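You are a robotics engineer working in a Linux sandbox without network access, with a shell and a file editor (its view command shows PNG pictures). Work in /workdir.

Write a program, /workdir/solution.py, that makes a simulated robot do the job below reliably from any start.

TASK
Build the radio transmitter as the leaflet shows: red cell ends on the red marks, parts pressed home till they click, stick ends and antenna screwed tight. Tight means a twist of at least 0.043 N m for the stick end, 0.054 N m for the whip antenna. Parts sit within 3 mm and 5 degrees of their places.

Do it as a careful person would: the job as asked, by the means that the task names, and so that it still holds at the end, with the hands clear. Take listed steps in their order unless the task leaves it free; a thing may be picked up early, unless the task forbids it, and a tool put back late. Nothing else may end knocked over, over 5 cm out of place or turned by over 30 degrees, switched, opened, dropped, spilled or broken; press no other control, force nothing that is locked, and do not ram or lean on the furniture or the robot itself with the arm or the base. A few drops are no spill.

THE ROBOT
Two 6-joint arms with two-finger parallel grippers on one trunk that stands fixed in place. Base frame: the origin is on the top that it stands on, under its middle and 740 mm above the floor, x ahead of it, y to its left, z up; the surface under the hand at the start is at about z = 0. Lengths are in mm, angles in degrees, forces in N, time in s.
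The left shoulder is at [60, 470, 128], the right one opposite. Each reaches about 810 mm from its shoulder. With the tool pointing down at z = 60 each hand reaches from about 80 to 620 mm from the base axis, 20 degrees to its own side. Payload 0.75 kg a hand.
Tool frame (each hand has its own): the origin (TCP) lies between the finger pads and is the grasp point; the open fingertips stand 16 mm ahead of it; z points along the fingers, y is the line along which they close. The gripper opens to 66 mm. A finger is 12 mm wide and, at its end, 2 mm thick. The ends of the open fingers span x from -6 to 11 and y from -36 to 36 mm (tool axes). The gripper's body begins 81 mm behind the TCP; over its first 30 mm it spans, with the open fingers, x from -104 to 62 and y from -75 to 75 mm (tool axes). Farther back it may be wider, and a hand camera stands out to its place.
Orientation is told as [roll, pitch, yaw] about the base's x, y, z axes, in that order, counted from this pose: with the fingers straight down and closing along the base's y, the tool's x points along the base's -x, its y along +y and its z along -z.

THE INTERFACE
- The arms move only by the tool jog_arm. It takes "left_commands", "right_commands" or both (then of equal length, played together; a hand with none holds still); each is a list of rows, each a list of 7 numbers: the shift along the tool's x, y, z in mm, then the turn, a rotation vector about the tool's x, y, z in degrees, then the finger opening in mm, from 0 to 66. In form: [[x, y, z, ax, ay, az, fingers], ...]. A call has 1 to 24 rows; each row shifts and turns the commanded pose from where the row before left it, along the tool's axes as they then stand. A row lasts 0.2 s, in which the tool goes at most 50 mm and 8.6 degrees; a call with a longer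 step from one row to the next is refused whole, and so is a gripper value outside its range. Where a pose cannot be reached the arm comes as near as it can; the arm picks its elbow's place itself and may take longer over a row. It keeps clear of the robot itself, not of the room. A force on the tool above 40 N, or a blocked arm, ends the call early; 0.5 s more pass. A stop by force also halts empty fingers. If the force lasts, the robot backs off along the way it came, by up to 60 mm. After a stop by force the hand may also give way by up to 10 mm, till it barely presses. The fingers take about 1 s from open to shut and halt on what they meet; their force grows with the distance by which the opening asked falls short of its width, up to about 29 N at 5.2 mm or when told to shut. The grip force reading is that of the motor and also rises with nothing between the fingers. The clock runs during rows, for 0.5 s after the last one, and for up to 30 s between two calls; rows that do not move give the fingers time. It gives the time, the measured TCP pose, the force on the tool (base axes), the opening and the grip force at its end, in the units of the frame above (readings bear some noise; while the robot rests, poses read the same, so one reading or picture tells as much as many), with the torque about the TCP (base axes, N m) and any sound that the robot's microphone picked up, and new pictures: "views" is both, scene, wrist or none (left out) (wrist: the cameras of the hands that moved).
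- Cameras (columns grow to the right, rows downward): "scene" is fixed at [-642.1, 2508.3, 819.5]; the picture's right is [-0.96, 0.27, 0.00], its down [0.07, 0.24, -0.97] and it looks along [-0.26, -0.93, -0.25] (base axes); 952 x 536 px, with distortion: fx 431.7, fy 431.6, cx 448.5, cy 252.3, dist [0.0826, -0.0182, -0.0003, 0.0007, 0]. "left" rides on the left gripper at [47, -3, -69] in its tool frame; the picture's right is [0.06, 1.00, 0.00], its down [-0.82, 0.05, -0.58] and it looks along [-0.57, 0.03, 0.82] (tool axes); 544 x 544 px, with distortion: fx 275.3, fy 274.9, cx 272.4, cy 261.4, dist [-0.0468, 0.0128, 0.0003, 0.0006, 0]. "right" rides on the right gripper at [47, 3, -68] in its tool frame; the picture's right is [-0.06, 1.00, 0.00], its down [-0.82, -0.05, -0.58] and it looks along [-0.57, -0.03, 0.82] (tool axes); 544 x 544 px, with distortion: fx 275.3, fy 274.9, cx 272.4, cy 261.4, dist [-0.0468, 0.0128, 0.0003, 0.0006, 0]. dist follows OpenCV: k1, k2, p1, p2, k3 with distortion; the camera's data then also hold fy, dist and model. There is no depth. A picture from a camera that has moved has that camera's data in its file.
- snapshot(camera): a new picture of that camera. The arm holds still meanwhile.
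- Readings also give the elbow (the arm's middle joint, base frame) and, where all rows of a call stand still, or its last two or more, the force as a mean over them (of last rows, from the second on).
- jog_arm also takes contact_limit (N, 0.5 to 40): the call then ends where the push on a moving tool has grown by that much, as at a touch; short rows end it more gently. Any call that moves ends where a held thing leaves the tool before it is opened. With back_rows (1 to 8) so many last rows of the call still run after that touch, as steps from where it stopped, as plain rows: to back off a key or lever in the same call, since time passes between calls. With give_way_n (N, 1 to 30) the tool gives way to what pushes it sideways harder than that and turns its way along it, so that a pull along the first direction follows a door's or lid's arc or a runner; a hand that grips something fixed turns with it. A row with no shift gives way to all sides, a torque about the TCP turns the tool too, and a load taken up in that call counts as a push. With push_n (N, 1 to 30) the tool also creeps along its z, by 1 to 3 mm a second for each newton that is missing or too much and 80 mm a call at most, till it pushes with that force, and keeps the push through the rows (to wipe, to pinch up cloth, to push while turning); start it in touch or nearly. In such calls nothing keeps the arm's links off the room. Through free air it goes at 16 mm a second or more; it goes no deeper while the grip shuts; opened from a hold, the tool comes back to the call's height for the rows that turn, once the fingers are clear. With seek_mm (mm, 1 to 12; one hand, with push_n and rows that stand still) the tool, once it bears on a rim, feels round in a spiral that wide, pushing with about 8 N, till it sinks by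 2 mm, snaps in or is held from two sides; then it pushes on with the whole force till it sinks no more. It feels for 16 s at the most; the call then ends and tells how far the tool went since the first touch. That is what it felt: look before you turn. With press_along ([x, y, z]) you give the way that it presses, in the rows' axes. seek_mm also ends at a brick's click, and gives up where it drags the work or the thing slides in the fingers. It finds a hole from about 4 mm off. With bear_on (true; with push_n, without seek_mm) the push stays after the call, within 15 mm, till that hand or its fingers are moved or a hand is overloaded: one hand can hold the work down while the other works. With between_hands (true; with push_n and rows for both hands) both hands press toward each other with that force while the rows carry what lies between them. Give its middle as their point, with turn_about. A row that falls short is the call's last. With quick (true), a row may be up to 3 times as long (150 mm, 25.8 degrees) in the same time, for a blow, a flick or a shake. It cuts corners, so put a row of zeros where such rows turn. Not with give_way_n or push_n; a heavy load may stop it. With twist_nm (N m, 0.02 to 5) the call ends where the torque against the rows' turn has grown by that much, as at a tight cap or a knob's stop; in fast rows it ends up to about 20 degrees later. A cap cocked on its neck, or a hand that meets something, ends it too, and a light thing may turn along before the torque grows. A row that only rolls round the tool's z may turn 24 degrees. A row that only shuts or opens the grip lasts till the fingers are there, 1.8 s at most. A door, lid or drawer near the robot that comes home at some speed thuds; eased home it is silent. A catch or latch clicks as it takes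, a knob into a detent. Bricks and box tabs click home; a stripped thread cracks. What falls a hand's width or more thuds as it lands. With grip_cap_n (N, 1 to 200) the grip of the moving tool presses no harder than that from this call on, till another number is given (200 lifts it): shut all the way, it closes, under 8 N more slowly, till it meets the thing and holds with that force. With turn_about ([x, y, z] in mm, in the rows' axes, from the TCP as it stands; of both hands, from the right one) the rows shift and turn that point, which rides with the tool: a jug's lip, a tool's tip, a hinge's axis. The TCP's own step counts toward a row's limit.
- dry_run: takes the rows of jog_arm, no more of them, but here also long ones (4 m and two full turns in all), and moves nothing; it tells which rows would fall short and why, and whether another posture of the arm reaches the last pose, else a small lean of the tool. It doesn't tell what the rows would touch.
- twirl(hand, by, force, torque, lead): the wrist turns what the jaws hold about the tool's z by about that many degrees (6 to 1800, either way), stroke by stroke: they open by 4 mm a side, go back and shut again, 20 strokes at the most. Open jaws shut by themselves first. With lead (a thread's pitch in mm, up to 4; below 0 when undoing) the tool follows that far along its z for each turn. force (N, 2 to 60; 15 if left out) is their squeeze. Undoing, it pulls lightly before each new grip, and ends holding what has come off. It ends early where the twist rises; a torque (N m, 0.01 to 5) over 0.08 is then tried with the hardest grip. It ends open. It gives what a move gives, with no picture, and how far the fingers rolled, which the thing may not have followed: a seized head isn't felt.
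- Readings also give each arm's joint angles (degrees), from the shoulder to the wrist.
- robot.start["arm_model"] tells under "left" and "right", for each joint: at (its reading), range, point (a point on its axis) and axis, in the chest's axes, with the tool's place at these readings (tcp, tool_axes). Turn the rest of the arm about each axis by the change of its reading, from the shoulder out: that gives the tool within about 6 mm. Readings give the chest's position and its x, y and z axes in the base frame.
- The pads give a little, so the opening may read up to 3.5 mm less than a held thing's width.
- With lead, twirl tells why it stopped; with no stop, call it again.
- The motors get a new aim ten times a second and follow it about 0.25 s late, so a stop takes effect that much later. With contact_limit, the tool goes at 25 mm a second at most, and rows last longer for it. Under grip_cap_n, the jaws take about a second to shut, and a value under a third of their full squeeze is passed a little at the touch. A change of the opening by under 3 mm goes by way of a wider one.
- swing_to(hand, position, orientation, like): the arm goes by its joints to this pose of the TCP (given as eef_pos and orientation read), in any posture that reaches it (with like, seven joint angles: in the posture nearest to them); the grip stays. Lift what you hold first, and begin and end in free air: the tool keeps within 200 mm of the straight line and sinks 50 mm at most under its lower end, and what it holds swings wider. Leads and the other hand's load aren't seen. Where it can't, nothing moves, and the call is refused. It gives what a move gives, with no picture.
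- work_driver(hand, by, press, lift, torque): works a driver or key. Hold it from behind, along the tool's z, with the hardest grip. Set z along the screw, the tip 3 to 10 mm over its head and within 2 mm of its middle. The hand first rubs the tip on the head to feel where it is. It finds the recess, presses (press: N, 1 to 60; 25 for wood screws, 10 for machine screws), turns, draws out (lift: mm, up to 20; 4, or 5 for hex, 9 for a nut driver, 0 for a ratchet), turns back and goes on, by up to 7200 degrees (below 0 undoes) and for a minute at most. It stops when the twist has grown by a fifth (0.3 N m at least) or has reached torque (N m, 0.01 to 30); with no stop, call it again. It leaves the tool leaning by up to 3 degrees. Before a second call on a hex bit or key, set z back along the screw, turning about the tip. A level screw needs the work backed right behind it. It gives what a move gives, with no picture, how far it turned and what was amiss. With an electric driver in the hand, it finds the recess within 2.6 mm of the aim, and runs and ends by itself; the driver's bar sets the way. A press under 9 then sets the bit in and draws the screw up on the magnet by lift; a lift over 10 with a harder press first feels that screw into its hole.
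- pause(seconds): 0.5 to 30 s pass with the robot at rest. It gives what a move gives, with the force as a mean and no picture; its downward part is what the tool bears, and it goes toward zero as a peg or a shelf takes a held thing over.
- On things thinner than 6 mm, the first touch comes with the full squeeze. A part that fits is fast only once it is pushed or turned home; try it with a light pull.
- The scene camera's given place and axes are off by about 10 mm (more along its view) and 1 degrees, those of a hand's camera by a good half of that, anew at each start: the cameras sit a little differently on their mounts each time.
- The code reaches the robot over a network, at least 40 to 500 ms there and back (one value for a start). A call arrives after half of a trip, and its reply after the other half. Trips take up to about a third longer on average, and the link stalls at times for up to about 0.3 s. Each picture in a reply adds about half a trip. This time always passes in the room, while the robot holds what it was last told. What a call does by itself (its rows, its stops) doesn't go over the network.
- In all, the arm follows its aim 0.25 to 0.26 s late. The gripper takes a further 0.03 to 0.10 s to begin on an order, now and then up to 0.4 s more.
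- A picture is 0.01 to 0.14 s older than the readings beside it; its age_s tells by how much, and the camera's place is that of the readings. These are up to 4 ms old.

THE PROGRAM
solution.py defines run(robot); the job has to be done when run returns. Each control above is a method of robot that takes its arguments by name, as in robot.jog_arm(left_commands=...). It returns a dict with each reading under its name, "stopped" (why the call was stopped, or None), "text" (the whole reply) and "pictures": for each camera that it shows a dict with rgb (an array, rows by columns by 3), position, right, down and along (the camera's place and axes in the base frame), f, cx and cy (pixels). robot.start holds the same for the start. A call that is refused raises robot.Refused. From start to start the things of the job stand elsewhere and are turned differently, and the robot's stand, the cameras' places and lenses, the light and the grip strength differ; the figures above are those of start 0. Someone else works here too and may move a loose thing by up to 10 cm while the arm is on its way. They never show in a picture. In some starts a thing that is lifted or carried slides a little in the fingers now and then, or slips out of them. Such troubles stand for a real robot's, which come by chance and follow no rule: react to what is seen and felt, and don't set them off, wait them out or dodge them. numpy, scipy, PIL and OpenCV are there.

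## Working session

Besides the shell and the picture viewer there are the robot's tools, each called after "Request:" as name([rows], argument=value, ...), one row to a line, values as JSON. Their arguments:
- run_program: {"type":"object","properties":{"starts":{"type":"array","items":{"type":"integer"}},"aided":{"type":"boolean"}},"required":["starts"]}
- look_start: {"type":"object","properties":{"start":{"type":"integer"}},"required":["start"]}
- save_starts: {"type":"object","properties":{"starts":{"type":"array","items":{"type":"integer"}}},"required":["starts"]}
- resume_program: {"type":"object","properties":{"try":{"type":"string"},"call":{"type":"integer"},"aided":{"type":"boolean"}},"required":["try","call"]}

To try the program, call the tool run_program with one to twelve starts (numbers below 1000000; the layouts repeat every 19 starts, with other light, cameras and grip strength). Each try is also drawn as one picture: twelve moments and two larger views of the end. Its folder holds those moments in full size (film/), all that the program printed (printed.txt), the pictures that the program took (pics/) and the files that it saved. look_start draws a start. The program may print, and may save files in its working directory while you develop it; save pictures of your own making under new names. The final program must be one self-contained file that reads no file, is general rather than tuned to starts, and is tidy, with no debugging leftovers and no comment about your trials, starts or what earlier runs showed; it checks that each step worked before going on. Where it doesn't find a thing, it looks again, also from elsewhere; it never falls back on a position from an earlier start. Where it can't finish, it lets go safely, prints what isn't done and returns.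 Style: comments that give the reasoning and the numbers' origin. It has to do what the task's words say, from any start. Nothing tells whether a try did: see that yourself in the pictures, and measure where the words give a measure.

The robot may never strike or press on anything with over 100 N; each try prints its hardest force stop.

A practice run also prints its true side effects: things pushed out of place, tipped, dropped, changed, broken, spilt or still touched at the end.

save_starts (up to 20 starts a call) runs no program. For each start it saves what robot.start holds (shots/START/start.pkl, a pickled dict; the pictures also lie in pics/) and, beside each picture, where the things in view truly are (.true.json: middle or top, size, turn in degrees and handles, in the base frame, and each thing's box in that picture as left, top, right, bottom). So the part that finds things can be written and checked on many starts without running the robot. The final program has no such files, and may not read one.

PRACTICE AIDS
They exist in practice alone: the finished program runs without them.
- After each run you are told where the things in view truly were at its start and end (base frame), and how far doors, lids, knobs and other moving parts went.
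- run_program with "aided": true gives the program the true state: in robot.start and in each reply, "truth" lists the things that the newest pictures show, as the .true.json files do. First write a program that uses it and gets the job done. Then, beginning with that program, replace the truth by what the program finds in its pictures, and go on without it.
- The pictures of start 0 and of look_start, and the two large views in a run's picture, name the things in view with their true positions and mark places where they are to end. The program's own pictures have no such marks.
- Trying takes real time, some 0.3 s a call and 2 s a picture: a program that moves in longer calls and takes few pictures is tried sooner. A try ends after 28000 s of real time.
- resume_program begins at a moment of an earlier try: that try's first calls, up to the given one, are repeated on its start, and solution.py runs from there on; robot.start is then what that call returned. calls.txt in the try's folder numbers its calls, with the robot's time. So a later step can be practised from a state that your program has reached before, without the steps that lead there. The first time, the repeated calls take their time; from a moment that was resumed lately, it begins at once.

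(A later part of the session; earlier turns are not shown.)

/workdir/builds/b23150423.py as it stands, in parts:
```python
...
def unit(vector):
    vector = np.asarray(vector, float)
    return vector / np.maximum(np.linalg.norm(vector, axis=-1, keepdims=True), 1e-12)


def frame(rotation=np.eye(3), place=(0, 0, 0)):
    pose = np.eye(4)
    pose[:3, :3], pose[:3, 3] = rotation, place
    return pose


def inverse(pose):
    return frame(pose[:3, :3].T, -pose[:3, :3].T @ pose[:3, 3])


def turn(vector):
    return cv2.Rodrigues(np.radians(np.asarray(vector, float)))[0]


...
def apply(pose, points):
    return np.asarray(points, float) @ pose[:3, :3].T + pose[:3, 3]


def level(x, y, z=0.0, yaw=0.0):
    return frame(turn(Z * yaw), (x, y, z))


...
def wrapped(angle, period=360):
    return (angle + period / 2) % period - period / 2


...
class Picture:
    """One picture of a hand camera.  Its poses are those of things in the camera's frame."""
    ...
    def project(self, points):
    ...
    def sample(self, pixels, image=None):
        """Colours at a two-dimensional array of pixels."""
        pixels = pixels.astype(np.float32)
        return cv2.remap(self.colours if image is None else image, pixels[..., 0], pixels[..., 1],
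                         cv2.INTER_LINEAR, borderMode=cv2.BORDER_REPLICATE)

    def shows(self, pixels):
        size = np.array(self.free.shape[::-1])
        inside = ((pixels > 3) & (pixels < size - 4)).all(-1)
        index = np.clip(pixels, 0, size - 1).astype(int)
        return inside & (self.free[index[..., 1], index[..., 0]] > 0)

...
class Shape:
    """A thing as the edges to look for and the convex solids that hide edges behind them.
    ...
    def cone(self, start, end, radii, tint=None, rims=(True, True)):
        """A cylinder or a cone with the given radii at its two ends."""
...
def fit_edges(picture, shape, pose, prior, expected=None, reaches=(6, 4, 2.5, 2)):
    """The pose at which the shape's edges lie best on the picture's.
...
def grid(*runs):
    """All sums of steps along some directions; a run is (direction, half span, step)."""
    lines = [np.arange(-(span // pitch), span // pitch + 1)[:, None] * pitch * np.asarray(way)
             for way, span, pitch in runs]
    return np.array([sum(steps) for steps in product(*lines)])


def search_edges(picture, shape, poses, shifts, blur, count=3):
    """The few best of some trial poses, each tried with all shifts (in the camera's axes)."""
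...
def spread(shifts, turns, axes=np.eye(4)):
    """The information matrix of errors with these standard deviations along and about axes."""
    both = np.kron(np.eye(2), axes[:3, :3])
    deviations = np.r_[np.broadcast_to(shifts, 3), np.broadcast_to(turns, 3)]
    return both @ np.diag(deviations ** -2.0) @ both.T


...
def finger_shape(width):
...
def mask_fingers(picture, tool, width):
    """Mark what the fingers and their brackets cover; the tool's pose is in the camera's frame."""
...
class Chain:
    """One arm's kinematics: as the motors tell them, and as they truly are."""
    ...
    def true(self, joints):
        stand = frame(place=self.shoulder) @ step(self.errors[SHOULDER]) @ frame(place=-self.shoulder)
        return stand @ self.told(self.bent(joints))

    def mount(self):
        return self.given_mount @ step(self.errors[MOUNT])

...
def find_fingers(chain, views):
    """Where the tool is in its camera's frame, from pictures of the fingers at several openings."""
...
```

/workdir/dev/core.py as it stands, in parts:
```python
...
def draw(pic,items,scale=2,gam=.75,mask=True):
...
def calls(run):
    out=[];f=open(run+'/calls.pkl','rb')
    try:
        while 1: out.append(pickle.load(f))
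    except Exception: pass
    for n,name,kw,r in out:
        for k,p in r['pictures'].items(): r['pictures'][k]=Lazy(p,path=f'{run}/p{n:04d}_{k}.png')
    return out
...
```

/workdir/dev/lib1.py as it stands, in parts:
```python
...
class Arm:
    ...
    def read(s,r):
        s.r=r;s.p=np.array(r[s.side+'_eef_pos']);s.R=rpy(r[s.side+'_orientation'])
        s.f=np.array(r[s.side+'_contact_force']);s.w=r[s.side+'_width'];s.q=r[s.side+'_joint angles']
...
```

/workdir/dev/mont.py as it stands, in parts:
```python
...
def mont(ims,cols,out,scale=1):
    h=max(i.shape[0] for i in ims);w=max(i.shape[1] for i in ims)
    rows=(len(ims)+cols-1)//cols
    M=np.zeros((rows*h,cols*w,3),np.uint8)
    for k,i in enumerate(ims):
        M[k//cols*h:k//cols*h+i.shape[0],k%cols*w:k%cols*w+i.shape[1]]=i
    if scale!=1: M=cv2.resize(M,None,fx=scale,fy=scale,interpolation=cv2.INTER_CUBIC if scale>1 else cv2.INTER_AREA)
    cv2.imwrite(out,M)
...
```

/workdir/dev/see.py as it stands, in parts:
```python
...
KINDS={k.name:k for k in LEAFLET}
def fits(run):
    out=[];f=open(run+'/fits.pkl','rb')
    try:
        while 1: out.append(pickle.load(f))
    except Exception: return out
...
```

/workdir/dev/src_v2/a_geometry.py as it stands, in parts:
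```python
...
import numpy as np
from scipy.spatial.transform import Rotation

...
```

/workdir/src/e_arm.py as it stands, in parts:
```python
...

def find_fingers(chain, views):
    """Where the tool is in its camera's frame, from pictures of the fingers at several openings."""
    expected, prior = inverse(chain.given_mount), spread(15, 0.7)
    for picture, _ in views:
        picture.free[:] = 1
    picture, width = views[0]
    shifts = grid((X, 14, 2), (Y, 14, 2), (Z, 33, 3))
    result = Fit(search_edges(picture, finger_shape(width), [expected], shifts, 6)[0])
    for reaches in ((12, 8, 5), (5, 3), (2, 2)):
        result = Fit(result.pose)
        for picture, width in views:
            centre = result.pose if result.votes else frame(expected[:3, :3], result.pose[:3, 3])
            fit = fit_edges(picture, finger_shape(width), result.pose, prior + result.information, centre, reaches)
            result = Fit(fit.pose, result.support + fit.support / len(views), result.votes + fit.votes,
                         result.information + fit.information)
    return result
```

```bash
cd /workdir; for s in 19 30 31 32 33 34 35 36 37; do L=runs/019_start$s/log.txt; echo "$s $(grep fingers $L | awk '{print $5}' | tr '\n' ' ') sup $(grep support $L | awk '{print $7}' | tr '\n' ' ') $(grep ' case' $L | sed 's/ \+/ /g')"; done; grep -h Trace runs/019*/log.txt
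cat > dev/sv.py <<'E'
from see import *
def load(s):
    run=glob.glob(f'/workdir/runs/01[89]_start{s}')[0];u=pickle.Unpickler(open(run+'/state37.pkl','rb'));u.persistent_load=KINDS.get
    _m.the_proxy=lambda:None;job,views=u.load();C={c[0]:c for c in calls(run)};P=[];A={a.side:a for a in job.arms}
    for n,side,q,w in views:
        a=A[side];p=Picture(C[n][3]['pictures'][side]);p.camera=a.chain.true(q)@a.chain.mount();mask_fingers(p,inverse(a.chain.mount()),w);P.append(p)
    T={}
    for c in C.values():
        for t in c[3].get('truth') or []: T[t['name'],tuple(t['centre'])]=t
    return job,P,list(T.values()),C
if __name__=='__main__':
    job,P,T,C=load(int(sys.argv[1]));mont([cv2.resize(draw(p,[],1,gam=1),None,fx=.6,fy=.6,interpolation=cv2.INTER_AREA) for p in P],5,'/workdir/tmp/a.png')
E
cd dev; python sv.py 28
```

```text
19 0.99 0.96  sup 0.99 0.97 0.99 0.93 0.99 0.99 0.99 0.99 0.96 0.99  [37 97s] case [340.77 50.36 0. ] -89.81 [334.0, 50.0, 20.0] -90.00
30 0.98 0.99  sup 0.99 0.98 0.95 0.95 0.99 0.98 0.99 0.98 0.98 0.99  [37 80s] case [419.21 53.14 0. ] -128.05 [415.0, 52.0, 20.0] -128.00
31 0.98 0.97  sup 0.99 0.98 0.99 0.93 0.99 0.99 0.99 0.96 0.95 0.99  [37 95s] case [326.78 107.67 0. ] -91.37 [323.0, 109.0, 20.0] -91.00
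32 0.99 0.98  sup 0.99 0.99 0.99 0.94 0.99 1.00 0.98 0.99 0.97 0.99  [37 89s] case [334.48 -2.14 0. ] -91.08 [334.0, 0.0, 20.0] -90.00
33 0.94 0.96  sup 0.99 0.99 0.99 0.98 0.99 0.99 0.99 0.99 0.96 0.99  [37 99s] case [374.03 80.51 0. ] -81.92 [377.0, 77.0, 20.0] -82.00
34 0.99 0.97  sup 0.99 0.97 0.99 0.99 0.99 0.99 0.99 0.99 0.99 0.97  [37 89s] case [198.5 56.02 0. ] -158.27 [199.0, 58.0, 20.0] -158.00
35 0.98 0.98  sup 0.99 0.98 0.99 0.95 0.98 0.99 0.99 0.99 0.99 0.99  [37 95s] case [235.25 9.4 0. ] 13.16 [237.0, 7.0, 20.0] 13.00
36 0.98 0.92  sup 0.99 0.99 0.99 0.99 0.99 0.99 0.99 0.99 0.99 0.99  [37 88s] case [355.35 -17.14 0. ] -96.94 [352.0, -13.0, 20.0] -96.00
37 0.96 0.98  sup 0.99 0.98 0.98 0.99 0.99 0.99 0.99 0.99 0.99 0.99  [37 85s] case [292.17 23.43 0. ] 179.21 [288.0, 20.0, 20.0] 179.00Traceback (most recent call last):
  File "/workdir/dev/sv.py", line 12, in <module>
    job,P,T,C=load(int(sys.argv[1]));mont([cv2.resize(draw(p,[],1,gam=1),None,fx=.6,fy=.6,interpolation=cv2.INTER_AREA) for p in P],5,'/workdir/tmp/a.png')
              ~~~~^^^^^^^^^^^^^^^^^^
  File "/workdir/dev/sv.py", line 4, in load
    _m.the_proxy=lambda:None;job,views=u.load();C={c[0]:c for c in calls(run)};P=[];A={a.side:a for a in job.arms}
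    ^^
NameError: name '_m' is not defined
```

View /workdir/tmp/a.png

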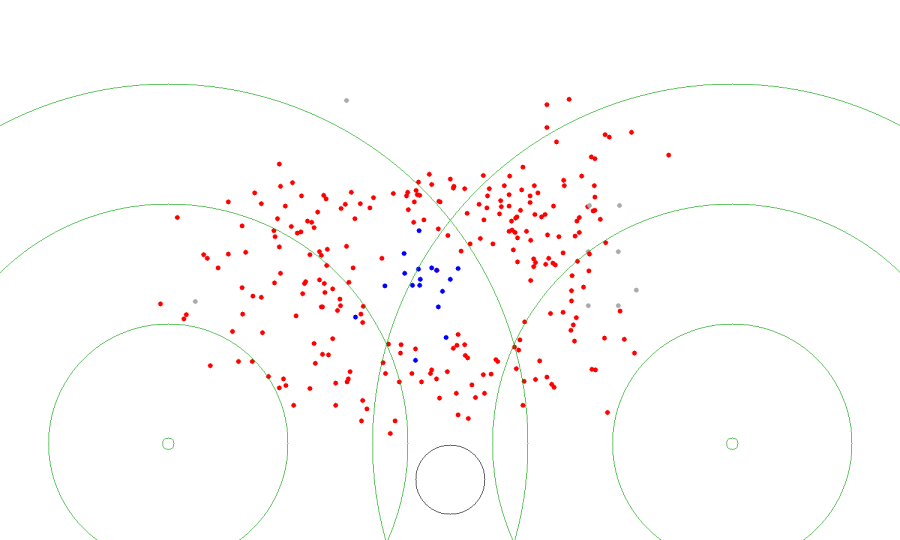

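```bash
cd /workdir/dev; sed -i "s/_m.the_proxy=/sys.modules['prog'].the_proxy=/" sv.py; python sv.py 28; grep -E "fingers|support" ../runs/018_start20/log.txt | cut -c1-170 | head -8
```

```text
[6 10s] right fingers 1.00 [  1.49   0.05 -13.19   0.2   -0.51  -0.07]
[12 19s] left fingers 0.30 [ 3.16 -3.47 -2.68  0.51 -1.74  1.05]
[18 37s] left 0 0 support 0.99 467.35 pred [ 0.36 -1.9  -8.26 -2.51 -0.71  0.32] [0.02]
[19 40s] left 80 0 support 0.97 483.59 pred [-4.21 -1.11 -0.08  0.89 -0.1  -0.13] [1.79 1.47]
[21 47s] left -80 0 support 0.99 469.16 pred [ 5.95 -1.42  0.41  0.33  0.73 -0.05] [1.7  2.3  2.42]
[22 50s] left 0 20 support 0.73 362.71 pred [ 7.4   3.31  1.11 -2.9  -1.64 -0.66] [1.67 3.57 2.95 1.88]
[24 57s] left 150 5 support 0.98 462.51 pred [-2.09 -3.46 -1.24  0.55 -0.24  0.13] [1.83 2.68 2.72 2.52 2.85]
[31 79s] right 0 3 support 0.99 403.39 pred [ 22.54 -11.52   3.35  -4.37  -1.04  -3.27] [1.81 2.71 2.7  2.54 2.87 0.14]
```

View /workdir/tmp/a.png

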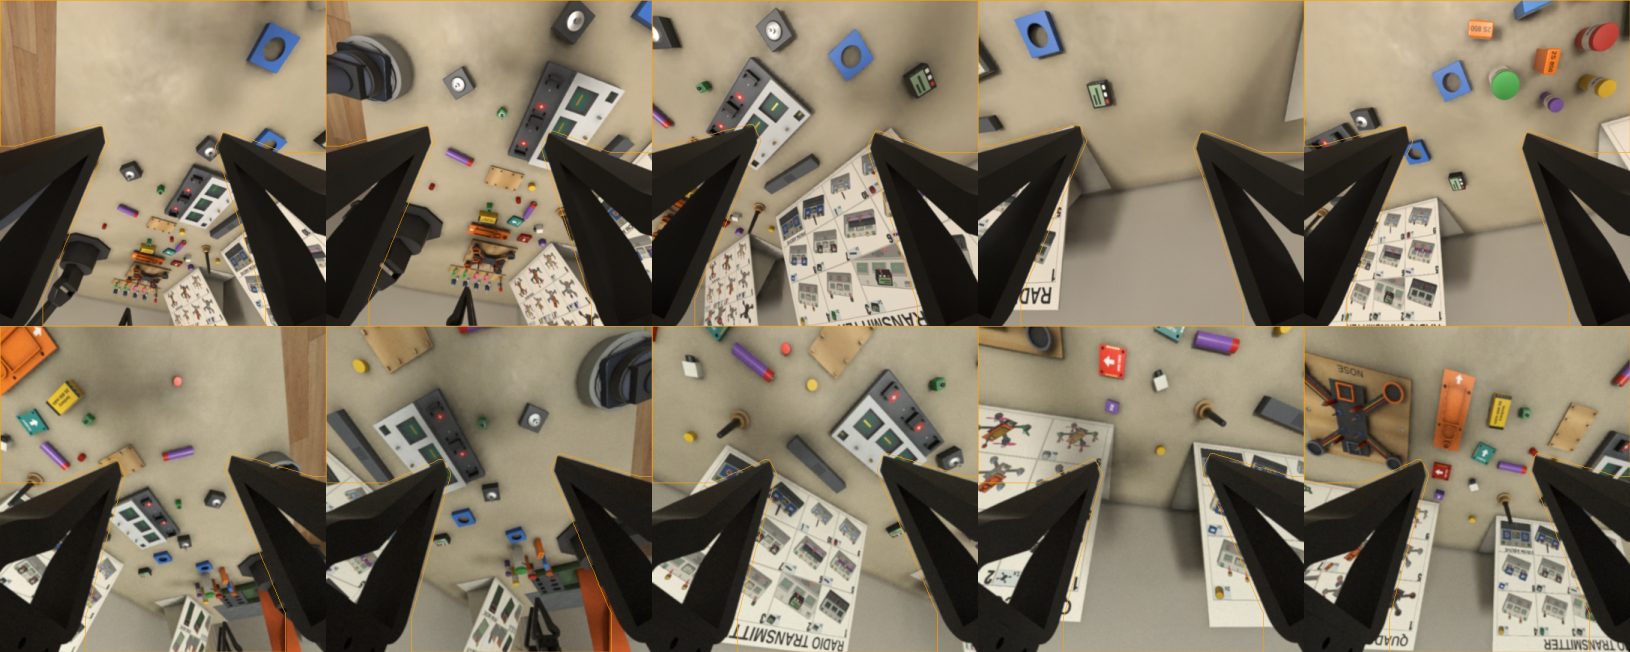

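```bash
cd /workdir/dev; cat > t12.py <<'E'
from sv import *
class R: pass
ims=[]
for s in map(int,sys.argv[1:]):
    C={c[0]:c for c in calls(glob.glob(f'/workdir/runs/01[89]_start{s}')[0])}
    st=C[0][3];st['pictures']={k:dict(v,rgb=np.zeros((544,544,3),np.uint8)) for k,v in st['pictures'].items()};o=[]
    for side in('right','left'):
        ch=Chain(st,side);V=[(Picture(c[3]['pictures'][side]),c[3][side+'_width']) for n,c in C.items() if n and side in c[3]['pictures']][:3]
        f=find_fingers(ch,V);o+=[side[0],'%.2f'%f.support,gap(ch.given_mount,inverse(f.pose))]
        if f.support<.9: ims+=[draw(p,[(finger_shape(w),f.pose)],1) for p,w in V]
    print(s,*o)
if ims: mont(ims[:3],3,'../tmp/a.png')
E
python t12.py 20 21 22
```

```text
20 r 1.00 [  1.49   0.05 -13.19   0.2   -0.51  -0.07] l 0.30 [ 3.16 -3.47 -2.68  0.51 -1.74  1.05]
21 r 0.96 [-4.53  2.5   1.33 -0.37 -0.55 -0.26] l 0.99 [-0.53 -3.86  3.5  -0.65  0.2  -0.78]
22 r 0.98 [-2.97 -1.55  3.49  0.43 -0.01  0.27] l 0.96 [ 0.17 -5.9   3.77 -0.17 -0.06 -0.44]
```

View /workdir/tmp/a.png

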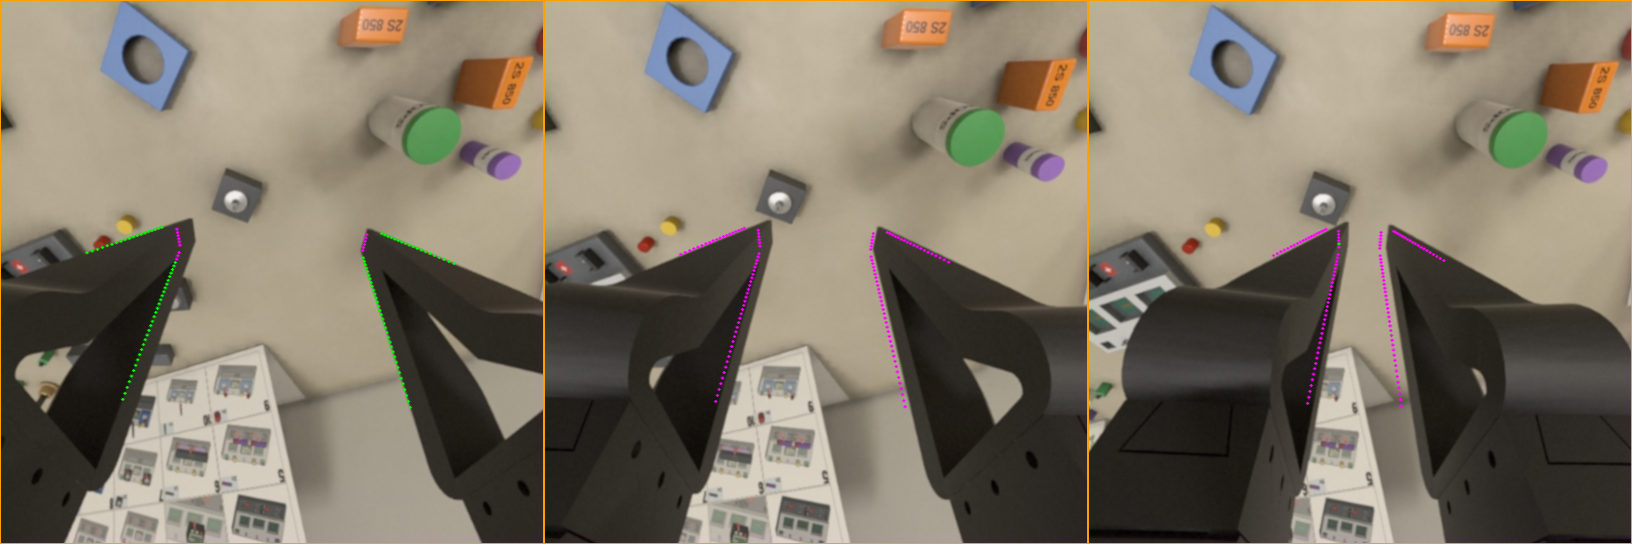

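```bash
cd /workdir; python - <<'E'
p='src/e_arm.py';s=open(p).read()
a=s.index("def find_fingers")
s=s[:a]+'''def find_fingers(chain, views):
    """Where the tool is in its camera's frame, from pictures of the fingers at several openings."""
    expected, prior = inverse(chain.given_mount), spread(15, 0.7)

    def refine(pose):
        for reaches in ((12, 8, 5), (5, 3), (2, 2)):
            result = Fit(pose)
            for picture, shape in views:
                centre = pose if result.votes else frame(expected[:3, :3], pose[:3, 3])
                fit = fit_edges(picture, shape, pose, prior + result.information, centre, reaches)
                result = Fit(fit.pose, result.support + fit.support / len(views), result.votes + fit.votes,
                             result.information + fit.information)
                pose = fit.pose
        return result

    for picture, _ in views:
        picture.free[:] = 1
    # Dark things behind a finger can mislead the search in one picture, so each has its try.
    shifts = grid((X, 14, 2), (Y, 14, 2), (Z, 33, 3))
    return max((refine(search_edges(picture, shape, [expected], shifts, 6)[0]) for picture, shape in views),
               key=lambda fit: fit.support)


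'''
open(p,'w').write(s)
E
cd dev; sed -i "s/c\[3\]\[side+'_width'\]) for n,c/finger_shape(c[3][side+'_width'])) for n,c/; s/(finger_shape(w),f.pose)/(w,f.pose)/" t12.py; time python t12.py $(seq 19 37) | sed 's/ \+/ /g'
```

```text
19 r 0.99 [-0.6 -3.61 -8.54 0.13 0.64 0.36] l 0.96 [-2.52 -4.52 -2.31 0.6 0.4 -0.77]
20 r 1.00 [ 1.49 0.05 -13.19 0.2 -0.51 -0.07] l 0.99 [ -3.1 -1.15 -11.93 0.5 0.19 -0.19]
21 r 0.96 [-4.53 2.5 1.33 -0.37 -0.55 -0.26] l 0.99 [-0.53 -3.86 3.5 -0.65 0.2 -0.78]
22 r 0.98 [-2.97 -1.55 3.49 0.43 -0.01 0.27] l 0.96 [ 0.17 -5.9 3.77 -0.17 -0.06 -0.44]
23 r 0.99 [ 2.29 3.63 -6.13 -0.44 -0.21 0.38] l 0.98 [ 1.77 -3.3 -2.24 -0.69 0.33 0.27]
24 r 0.98 [ 0.84 6.95 0.51 -0.06 0.01 0.18] l 0.98 [0.55 4.64 1.03 0.33 0.59 0.09]
25 r 0.97 [ 4.01 0.22 -2.82 -0.07 0.71 -0.62] l 0.95 [ 6.66 -7.73 -2.88 -0.21 0.8 -0.03]
26 r 0.94 [-0.08 -5.11 12.36 0.68 0.15 0.73] l 0.98 [-0.29 1.91 -0.77 -0.05 0.54 0.66]
27 r 0.98 [ 1.41 4.82 -5.47 0.26 -0.94 -0.53] l 0.98 [-0.85 7.7 0.08 0.67 0.41 0.19]
28 r 0.98 [-5.81 -1.79 -5.23 0.24 -0.4 -0.27] l 0.98 [ 1.67 -0.83 1.64 0.56 -0.3 0.03]
29 r 0.97 [ 1.83 -0.86 -2.03 -0.39 -0.2 -0.25] l 0.99 [-1.63 -6.98 11.18 -0.49 0.4 0.42]
30 r 0.98 [ 1.49 -2. 3.79 0.07 -0.08 0.24] l 0.99 [ 1.72 -0.84 16.93 0.24 -0.13 -0. ]
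31 r 0.98 [ 2.5 -6.82 -3.8 0.74 -0.38 0.34] l 0.97 [ 1.22 4.93 -4.33 -0.87 -0.37 -0.01]
32 r 0.99 [-1.65 5.3 -1.89 -0.22 -0.22 0.07] l 0.98 [ 0.79 -1.64 4.25 0.46 0.51 0.36]
33 r 0.94 [ 5.85 4.74 2.58 -0.68 0.1 -0.36] l 0.96 [ 0.03 5.34 -8.19 0.25 0.24 -0.16]
34 r 0.99 [-1.67 0.32 8.98 -0.25 -0.17 -0.45] l 0.97 [ 1.79 -3.15 3.84 -1.07 -0.09 -0.03]
35 r 0.98 [ 5.81 5.22 -10.96 0.4 0. 0.18] l 0.98 [ 4.05 3.09 1.48 -0.01 0.91 -0.42]
36 r 0.98 [ 0.16 -1.28 0.81 -0.02 -0.09 0.4 ] l 0.92 [0.27 2.94 8.91 0.37 0.35 0.26]
37 r 0.96 [-3.47 -0.67 -0.77 0.31 -0.65 -0.51] l 0.98 [ 3.23 3.9 -0.69 0.27 0.5 0.04]
real	0m17.716s
user	0m28.571s
sys	0m1.158s
```

```bash
cd /workdir/dev; cat > t13.py <<'E'
from sv import *
# colour statistics of parts relative to the table
S={};crops={}
NM=dict(NAMES);NM['stick end']='stick end'
for s in range(19,38):
    job,P,T,C=load(s);c=[t for t in T if 'case' in t['name']][0];off=apply(job.table.case,6*Y)[:2]-c['centre'][:2]
    for p in P:
        G=(330,0,0)+grid((X,240,8),(Y,400,8));q=apply(inverse(p.camera),G);uv=p.project(q);ok=p.shows(uv)&(q[:,2]>.55*np.linalg.norm(q,axis=1))&(np.linalg.norm(q,axis=1)<480)
        L=np.log(p.sample(uv[ok][None])[0]+BLACK_LEVEL);tab=np.median(L,0);S.setdefault('table',[]).append(tab)
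        for t in T:
            if 'leaflet' in t['name'] or 'case' in t['name']: continue
            pt=np.r_[t['centre'][:2]+off,t['foot_top_z'][1]*.7]
            if 'bezel' in t['name']: pt=apply(level(*pt,t['yaw']),(19,19,3))
            if 'gimbal' in t['name'] and 'stick' in t['name']: pt=apply(level(*pt[:2],21,t['yaw']),(14,14,0))
            if 'button' in t['name']: pt[2]=8
            q=apply(inverse(p.camera),pt);uv=p.project(q)
            if p.shows(uv) and q[2]>.6*np.linalg.norm(q) and np.linalg.norm(q)<470:
                S.setdefault(t['name'],[]).append(np.log(p.sample(uv[None,None])[0,0]+BLACK_LEVEL)-tab)
                if t['name'] in NM: crops.setdefault(t['name'],[]).append(cv2.resize(cv2.getRectSubPix(p.colours[...,::-1].astype(np.uint8),(44,44),tuple(map(float,uv))),None,fx=2,fy=2,interpolation=cv2.INTER_CUBIC))
for k,v in S.items():
    v=np.array(v);m=v.mean(1);a=(v[:,0]-v[:,1])/2**.5;b=(v[:,0]+v[:,1]-2*v[:,2])/6**.5;h=np.degrees(np.arctan2(b,a));hm=np.degrees(np.arctan2(np.median(b),np.median(a)))
    print('%-18s %3d light'%(k,len(v)),np.percentile(m,[3,50,97]),'chroma',np.percentile(np.hypot(a,b),[3,15,50,97]),'hue',(hm+np.percentile(wrapped(h-hm),[3,15,50,85,97])).round())
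rng=np.random.default_rng(0);mont([v[i] for k,v in crops.items() for i in rng.choice(len(v),16,replace=False)],16,'../tmp/a.png')
E
python t13.py
```

```text
table              190 light [4.99 5.14 5.38] chroma [0.11 0.14 0.18 0.25] hue [65. 67. 72. 75. 79.]
stick gimbal       119 light [-0.76 -0.55 -0.2 ] chroma [0.11 0.14 0.16 0.17] hue [-111. -109. -107. -106. -103.]
screen module       54 light [-0.81 -0.15  0.33] chroma [0.11 0.12 0.14 0.15] hue [-173. -166. -159. -152. -125.]
gimbal bezel        90 light [-0.46 -0.18 -0.  ] chroma [0.48 0.53 0.66 0.79] hue [-117. -116. -114. -112. -110.]
round cell         129 light [-0.28 -0.07  0.23] chroma [0.31 0.36 0.46 0.51] hue [-80. -77. -71. -69. -67.]
stick end          123 light [-0.92 -0.78 -0.03] chroma [0.29 0.77 0.85 0.92] hue [25. 32. 34. 35. 36.]
trim wheel         133 light [-0.33 -0.04  0.16] chroma [0.35 0.45 0.62 0.76] hue [81. 82. 83. 86. 93.]
battery cover       69 light [-0.67 -0.53 -0.37] chroma [0.15 0.15 0.16 0.18] hue [-114. -110. -108. -106. -105.]
button module      138 light [-0.94 -0.7   0.07] chroma [0.15 0.31 0.4  0.45] hue [170. 174. 178. 189. 238.]
whip antenna        60 light [-1.26 -1.14 -0.76] chroma [0.01 0.03 0.04 0.07] hue [-164. -117. -101.  -76.   -3.]
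propeller tube      16 light [-0.62 -0.34 -0.28] chroma [0.41 0.42 0.45 0.48] hue [167. 170. 171. 172. 173.]
field battery       14 light [-0.37  0.03  0.4 ] chroma [0.04 0.07 0.18 0.71] hue [-107.  -95.   36.   54.   61.]
drone battery       29 light [-0.46 -0.2  -0.01] chroma [0.52 0.56 0.59 0.8 ] hue [83. 84. 85. 86. 88.]
top deck            27 light [-0.38 -0.26 -0.18] chroma [0.57 0.59 0.69 0.8 ] hue [56. 57. 62. 64. 66.]
cell checker         2 light [-0.16 -0.1  -0.05] chroma [0.64 0.64 0.64 0.64] hue [-117. -117. -117. -116. -116.]
flight controller   27 light [-0.16  0.39  0.46] chroma [0.12 0.13 0.17 0.39] hue [-139. -128. -116. -112. -109.]
quadcopter frame     6 light [-1.02 -0.99 -0.89] chroma [0.13 0.14 0.14 0.16] hue [-110. -109. -108. -107. -107.]
motor tube           3 light [-0.53 -0.52 -0.33] chroma [0.41 0.41 0.42 0.45] hue [-71. -71. -70. -70. -70.]
speed controller    13 light [-0.81 -0.23  0.44] chroma [0.08 0.11 0.37 0.83] hue [-100.  -95.   23.   33.   33.]
nose camera          3 light [-0.83 -0.54 -0.15] chroma [0.1  0.1  0.1  0.12] hue [-110. -109. -108. -108. -107.]
radio receiver       3 light [-0.2  -0.1  -0.03] chroma [0.32 0.35 0.42 0.44] hue [-80. -79. -78. -76. -76.]
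```

View /workdir/tmp/a.png

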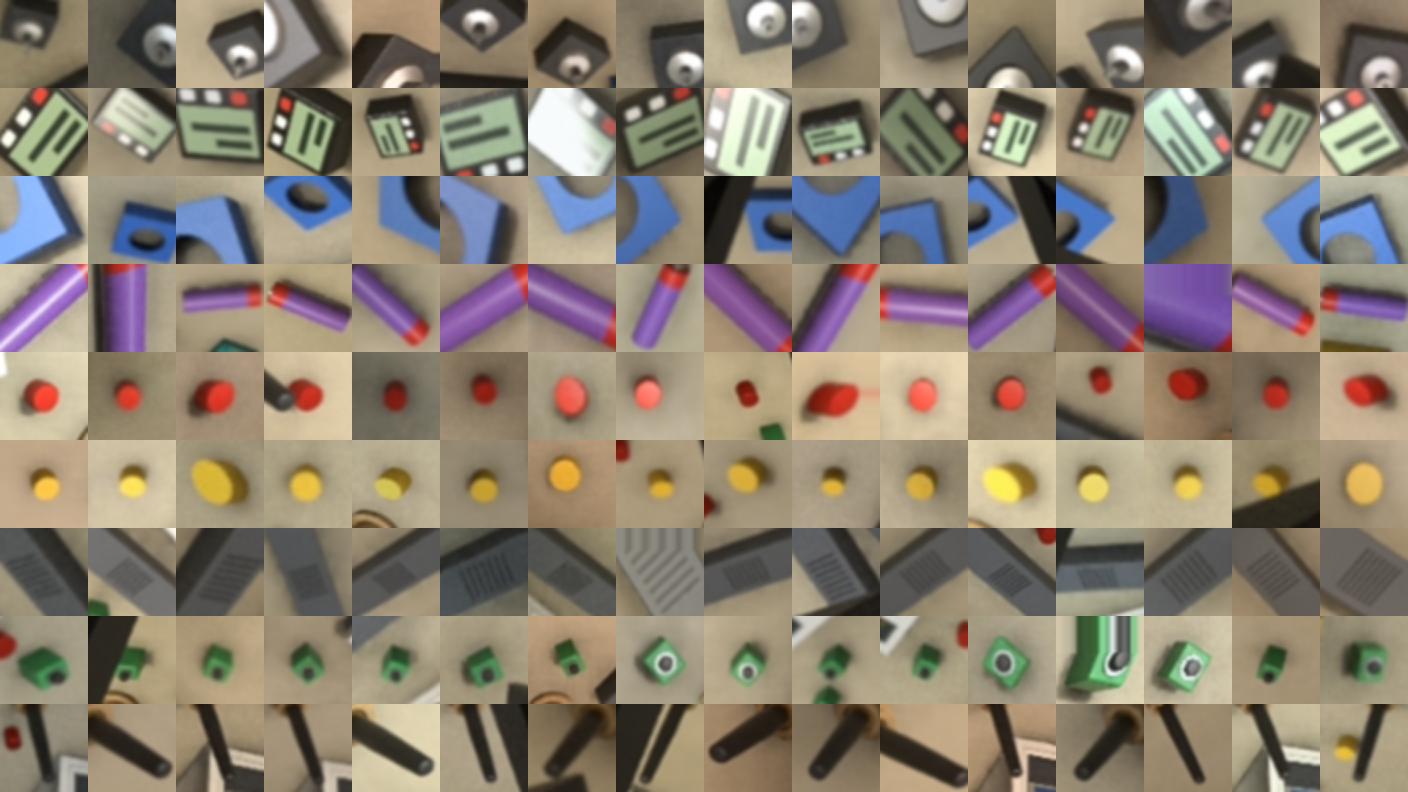

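```bash
cd /workdir; cat > src/f_survey.py <<'E'
# ---------------------------------------------------------------- finding things on the table

PITCH = 2.0  # mm between the points of a chart
CHART = np.stack(np.meshgrid(np.arange(-40, 760, PITCH), np.arange(-560, 660, PITCH), [9.0], indexing="ij"), -1)[:, :, 0]
COLOUR_PLANE = unit([[1, -1, 0], [1, 1, -2]])  # log colours without their brightness


def ramp(value, low, high):
    return np.clip((value - low) / (high - low), 0, 1)


def footprint(length, width, yaw, radius):
    """A turned rectangle on a square piece of chart."""
    x, y = np.mgrid[-radius:radius + 1, -radius:radius + 1] * PITCH
    cosine, sine = np.cos(np.radians(yaw)), np.sin(np.radians(yaw))
    return (abs(x * cosine + y * sine) <= length / 2) & (abs(y * cosine - x * sine) <= width / 2)


class Chart:
    """A picture laid out on the level at half a part's height, its colours relative to the table's."""

    def __init__(self, picture):
        self.picture = picture
        points = apply(inverse(picture.camera), CHART)
        pixels, ranges = picture.project(points), np.linalg.norm(points, axis=-1)
        # Rays flatter than 35 degrees show things behind one another.
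        self.seen = picture.shows(pixels) & (points[..., 2] > 0.55 * ranges) & (picture.camera[2, 3] > 0.57 * ranges)
        tones = np.log(picture.sample(pixels) + BLACK_LEVEL)
        common = tones[self.seen][::7]
        table = np.median(common, axis=0)
        for _ in range(3):  # the table's colour is the commonest
            apart = np.linalg.norm((common - table) @ COLOUR_PLANE.T, axis=1)
            table = np.median(common[apart <= np.percentile(apart, 40)], axis=0)
        self.light, self.colour = (tones - table).mean(-1), (tones - table) @ COLOUR_PLANE.T
        self.strength = np.linalg.norm(self.colour, axis=-1)
        # Shadows darken the table by up to 0.5 and glare pales it by 0.05; grey things differ by 0.15.
        self.covered = np.maximum(ramp(self.strength, 0.06, 0.1), ramp(-self.light, 0.55, 0.75))

    def likeness(self, hue):
        """How far each point has a hue; without one, how far it is grey, black or white."""
        if hue is None:
            return self.covered * ramp(-self.strength, -0.35, -0.25) * ramp(-self.colour[..., 1], -0.06, -0.02)
        along, across = np.moveaxis(self.colour @ turn(Z * hue)[:2, :2], -1, 0)
        return ramp(along - 2.5 * abs(across), 0.12, 0.22) * ramp(self.strength, 0.18, 0.28)

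    def patches(self, size, hue, count):
        """The likeliest patches of a size and hue that have bare table round them: merits and poses."""
        like, radius = self.likeness(hue), int((np.hypot(*size[:2]) / 2 + 22) / PITCH)
        inner, outer = ((image * self.seen).astype(np.float32) for image in (like, 0.5 * (like + self.covered)))
        yaws = range(0, 180, 6 if size[0] > 100 else 15) if size[0] > 20 else [0]
        merits = []
        for yaw in yaws:
            core, near, far = (footprint(size[0] + more, size[1] + more, yaw, radius) for more in (-2, 12, 28))
            merits.append(cv2.filter2D(inner, -1, core / core.sum())
                          - cv2.filter2D(outer, -1, (far & ~near) / (far & ~near).sum()))
        best = np.max(merits, axis=0)
        for _ in range(count):
            row, column = np.unravel_index(best.argmax(), best.shape)
            if best[row, column] < 0.25:
                return
            yaw = yaws[np.argmax([merit[row, column] for merit in merits])]
            yield float(best[row, column]), level(*CHART[row, column, :2], 0, yaw)
            cv2.circle(best, (int(column), int(row)), int((size[1] / 2 + 12) / PITCH), 0, -1)
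E
cd dev; cat > t14.py <<'E'
from sv import *
job,P,T,C=load(int(sys.argv[1]));ims=[]
for i in map(int,sys.argv[2:]):
    t=time.time();c=Chart(P[i]);print(time.time()-t)
    pts=apply(inverse(P[i].camera),CHART);o=P[i].sample(P[i].project(pts))[...,::-1]*c.seen[...,None]
    for im in (o,np.dstack([c.covered,c.likeness(None),c.likeness(55)])*255*c.seen[...,None]+40*~c.seen[...,None]): ims.append(np.ascontiguousarray(np.clip(im,0,255).astype(np.uint8)[::-1,::-1]))
mont(ims,2,'../tmp/a.png');im=cv2.imread('../tmp/a.png');cv2.imwrite('../tmp/a.png',cv2.resize(im,None,fx=.8,fy=.8,interpolation=cv2.INTER_AREA))
E
python t14.py 28 2 7 8
```

```text
Traceback (most recent call last):
  File "/workdir/dev/t14.py", line 2, in <module>
    job,P,T,C=load(int(sys.argv[1]));ims=[]
              ~~~~^^^^^^^^^^^^^^^^^^
  File "/workdir/dev/sv.py", line 4, in load
    sys.modules['prog'].the_proxy=lambda:None;job,views=u.load();C={c[0]:c for c in calls(run)};P=[];A={a.side:a for a in job.arms}
                                                        ~~~~~~^^
AttributeError: Can't get attribute 'Clutter' on <module 'see' from '/workdir/dev/see.py'>
```

View /workdir/tmp/a.png

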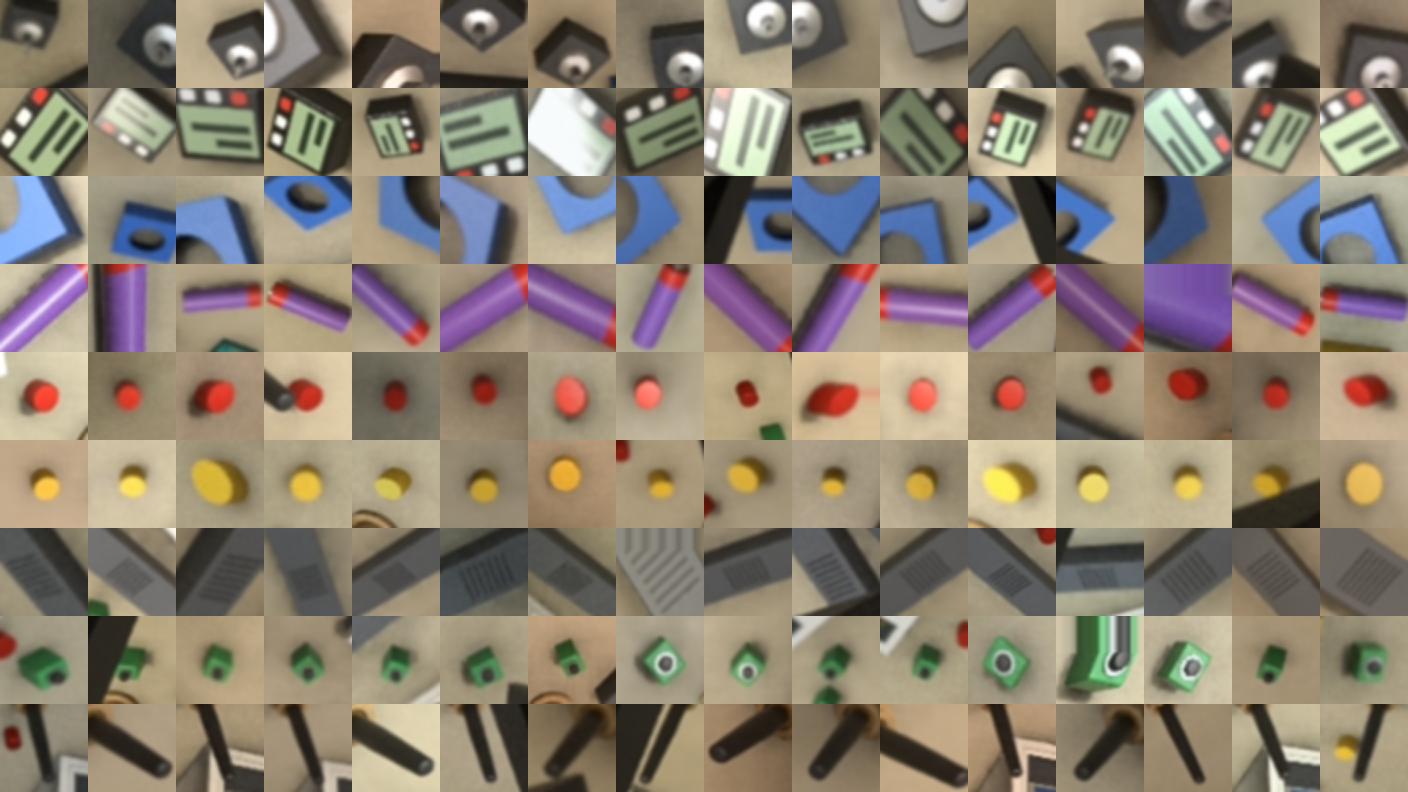

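```bash
cd /workdir; cat >> src/f_survey.py <<'E'


class Clutter:
    """Where the table is not bare, apart from the kit.  Pictures do not tell how tall that is.

    So it is taken as 35 mm tall at its edge, rising inward like the leaflets' slope of 54 degrees.
    """

    def __init__(self):
        self.bare, self.seen = np.zeros((2, *CHART.shape[:2]), bool)
        self.free, self.heights = np.zeros((2, *CHART.shape[:2]))

    @staticmethod
    def index(points):
        cells = np.rint((np.asarray(points)[..., :2] - CHART[0, 0, :2]) / PITCH).astype(int)
        return tuple(np.clip(cells, 0, np.array(CHART.shape[:2]) - 1).T)

    def update(self, charts, blocks):
        """Any picture that shows a point bare settles it; the blocks are accounted for elsewhere."""
        seen = np.any([chart.seen for chart in charts], axis=0)
        self.bare = np.any([chart.seen & (chart.covered < 0.5) for chart in charts], axis=0) | self.bare & ~seen
        self.seen |= seen
        for x, y, yaw, half_x, half_y, _ in blocks:
            local = apply(inverse(level(x, y, 0, yaw)), CHART)
            self.bare |= (abs(local[..., 0]) < half_x + 10) & (abs(local[..., 1]) < half_y + 10)
        taken = ndimage.binary_closing(ndimage.binary_opening(self.seen & ~self.bare), iterations=4)
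        depth = PITCH * (ndimage.distance_transform_edt(taken) - ndimage.distance_transform_edt(~taken))
        self.heights = 35 * ramp(depth, -7, 0) + 1.4 * np.maximum(depth, 0)
        self.free = PITCH * ndimage.distance_transform_edt(self.seen & ~taken)

    def room(self, point):
        return self.free[self.index(point)]

    def risk(self, points):
        return (min(max((self.heights[self.index(points)] - points[:, 2]).max(), 0), 45) / 12) ** 2


E
sed -i 's/^from scipy.spatial.transform import Rotation/from scipy import ndimage\nfrom scipy.spatial.transform import Rotation/' src/a_geometry.py; cd dev; rm ../tmp/a.png; python t14.py 28 2 7 8
```

```text
0.04765057563781738
0.04235267639160156
0.03646707534790039
```

View /workdir/tmp/a.png

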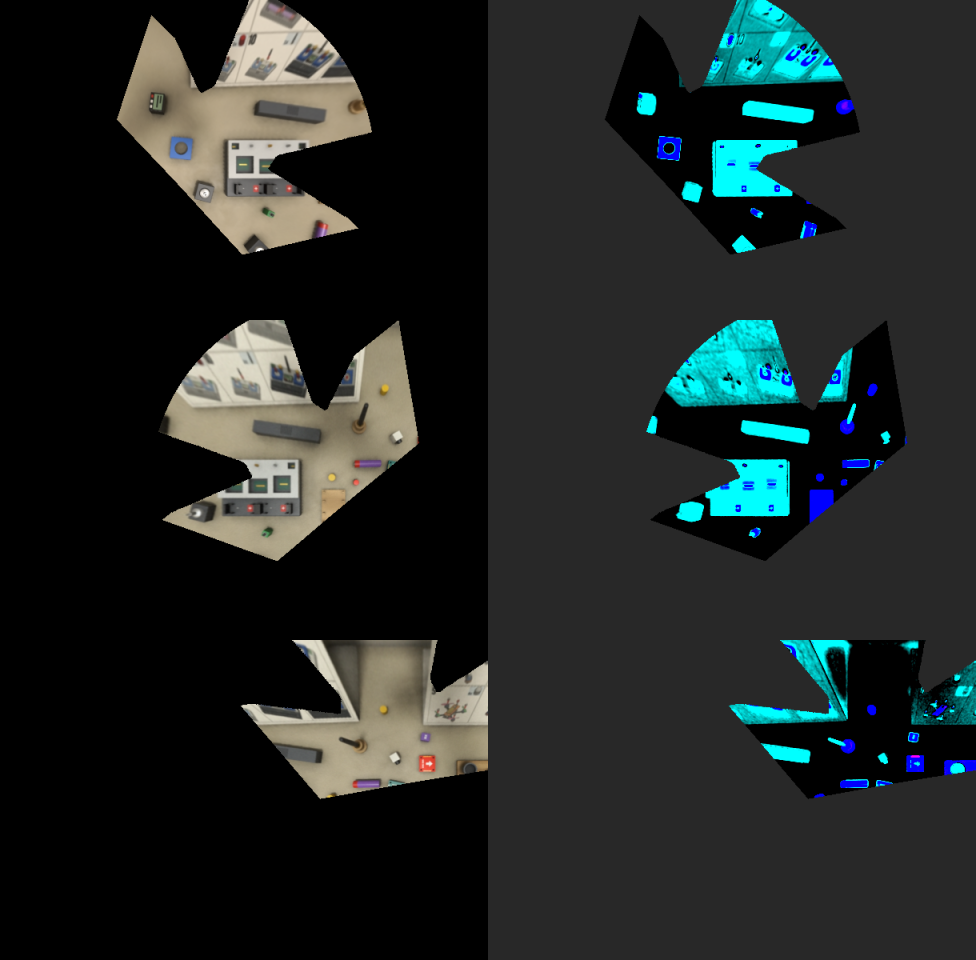

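```bash
cd /workdir/dev; rm -f ../tmp/a.png; cat > t15.py <<'E'
from see import *
run='/workdir/runs/016_start0';C={c[0]:c for c in calls(run)};ims=[]
def sh(holder):
    s=Shape(.7);s.cone(Z*14,Z*85,(6.35,4.1),DARK,(False,True))
    if holder: s.cone(Z*-5,Z*0,18,ANY,(False,True));s.cone(Z*0,Z*15,12,ANY,(False,True))
    else: s.cone(Z*0,Z*12,7,YELLOW)
    return s
for f in fits(run):
    if f[3]=='antenna' and f[0] in(331,337,344,346,355):
        n=f[0];side=list(C[n][3]['pictures'])[0];p=Picture(C[n][3]['pictures'][side]);s=sh(n==331)
        uv=p.project(apply(f[4],Z*10));k=6;c=np.r_[uv[0]-27,uv[1]-22]
        for it in([],[(s,f[4])]):
            im=draw(p,it,k,mask=False);x,y=(uv*k).astype(int);ims.append(cv2.resize(im[y-200:y+280,x-240:x+240],(300,300),interpolation=cv2.INTER_AREA))
mont(ims[::2]+ims[1::2],5,'../tmp/a.png')
E
python t15.py
```

```text
(no output)
```

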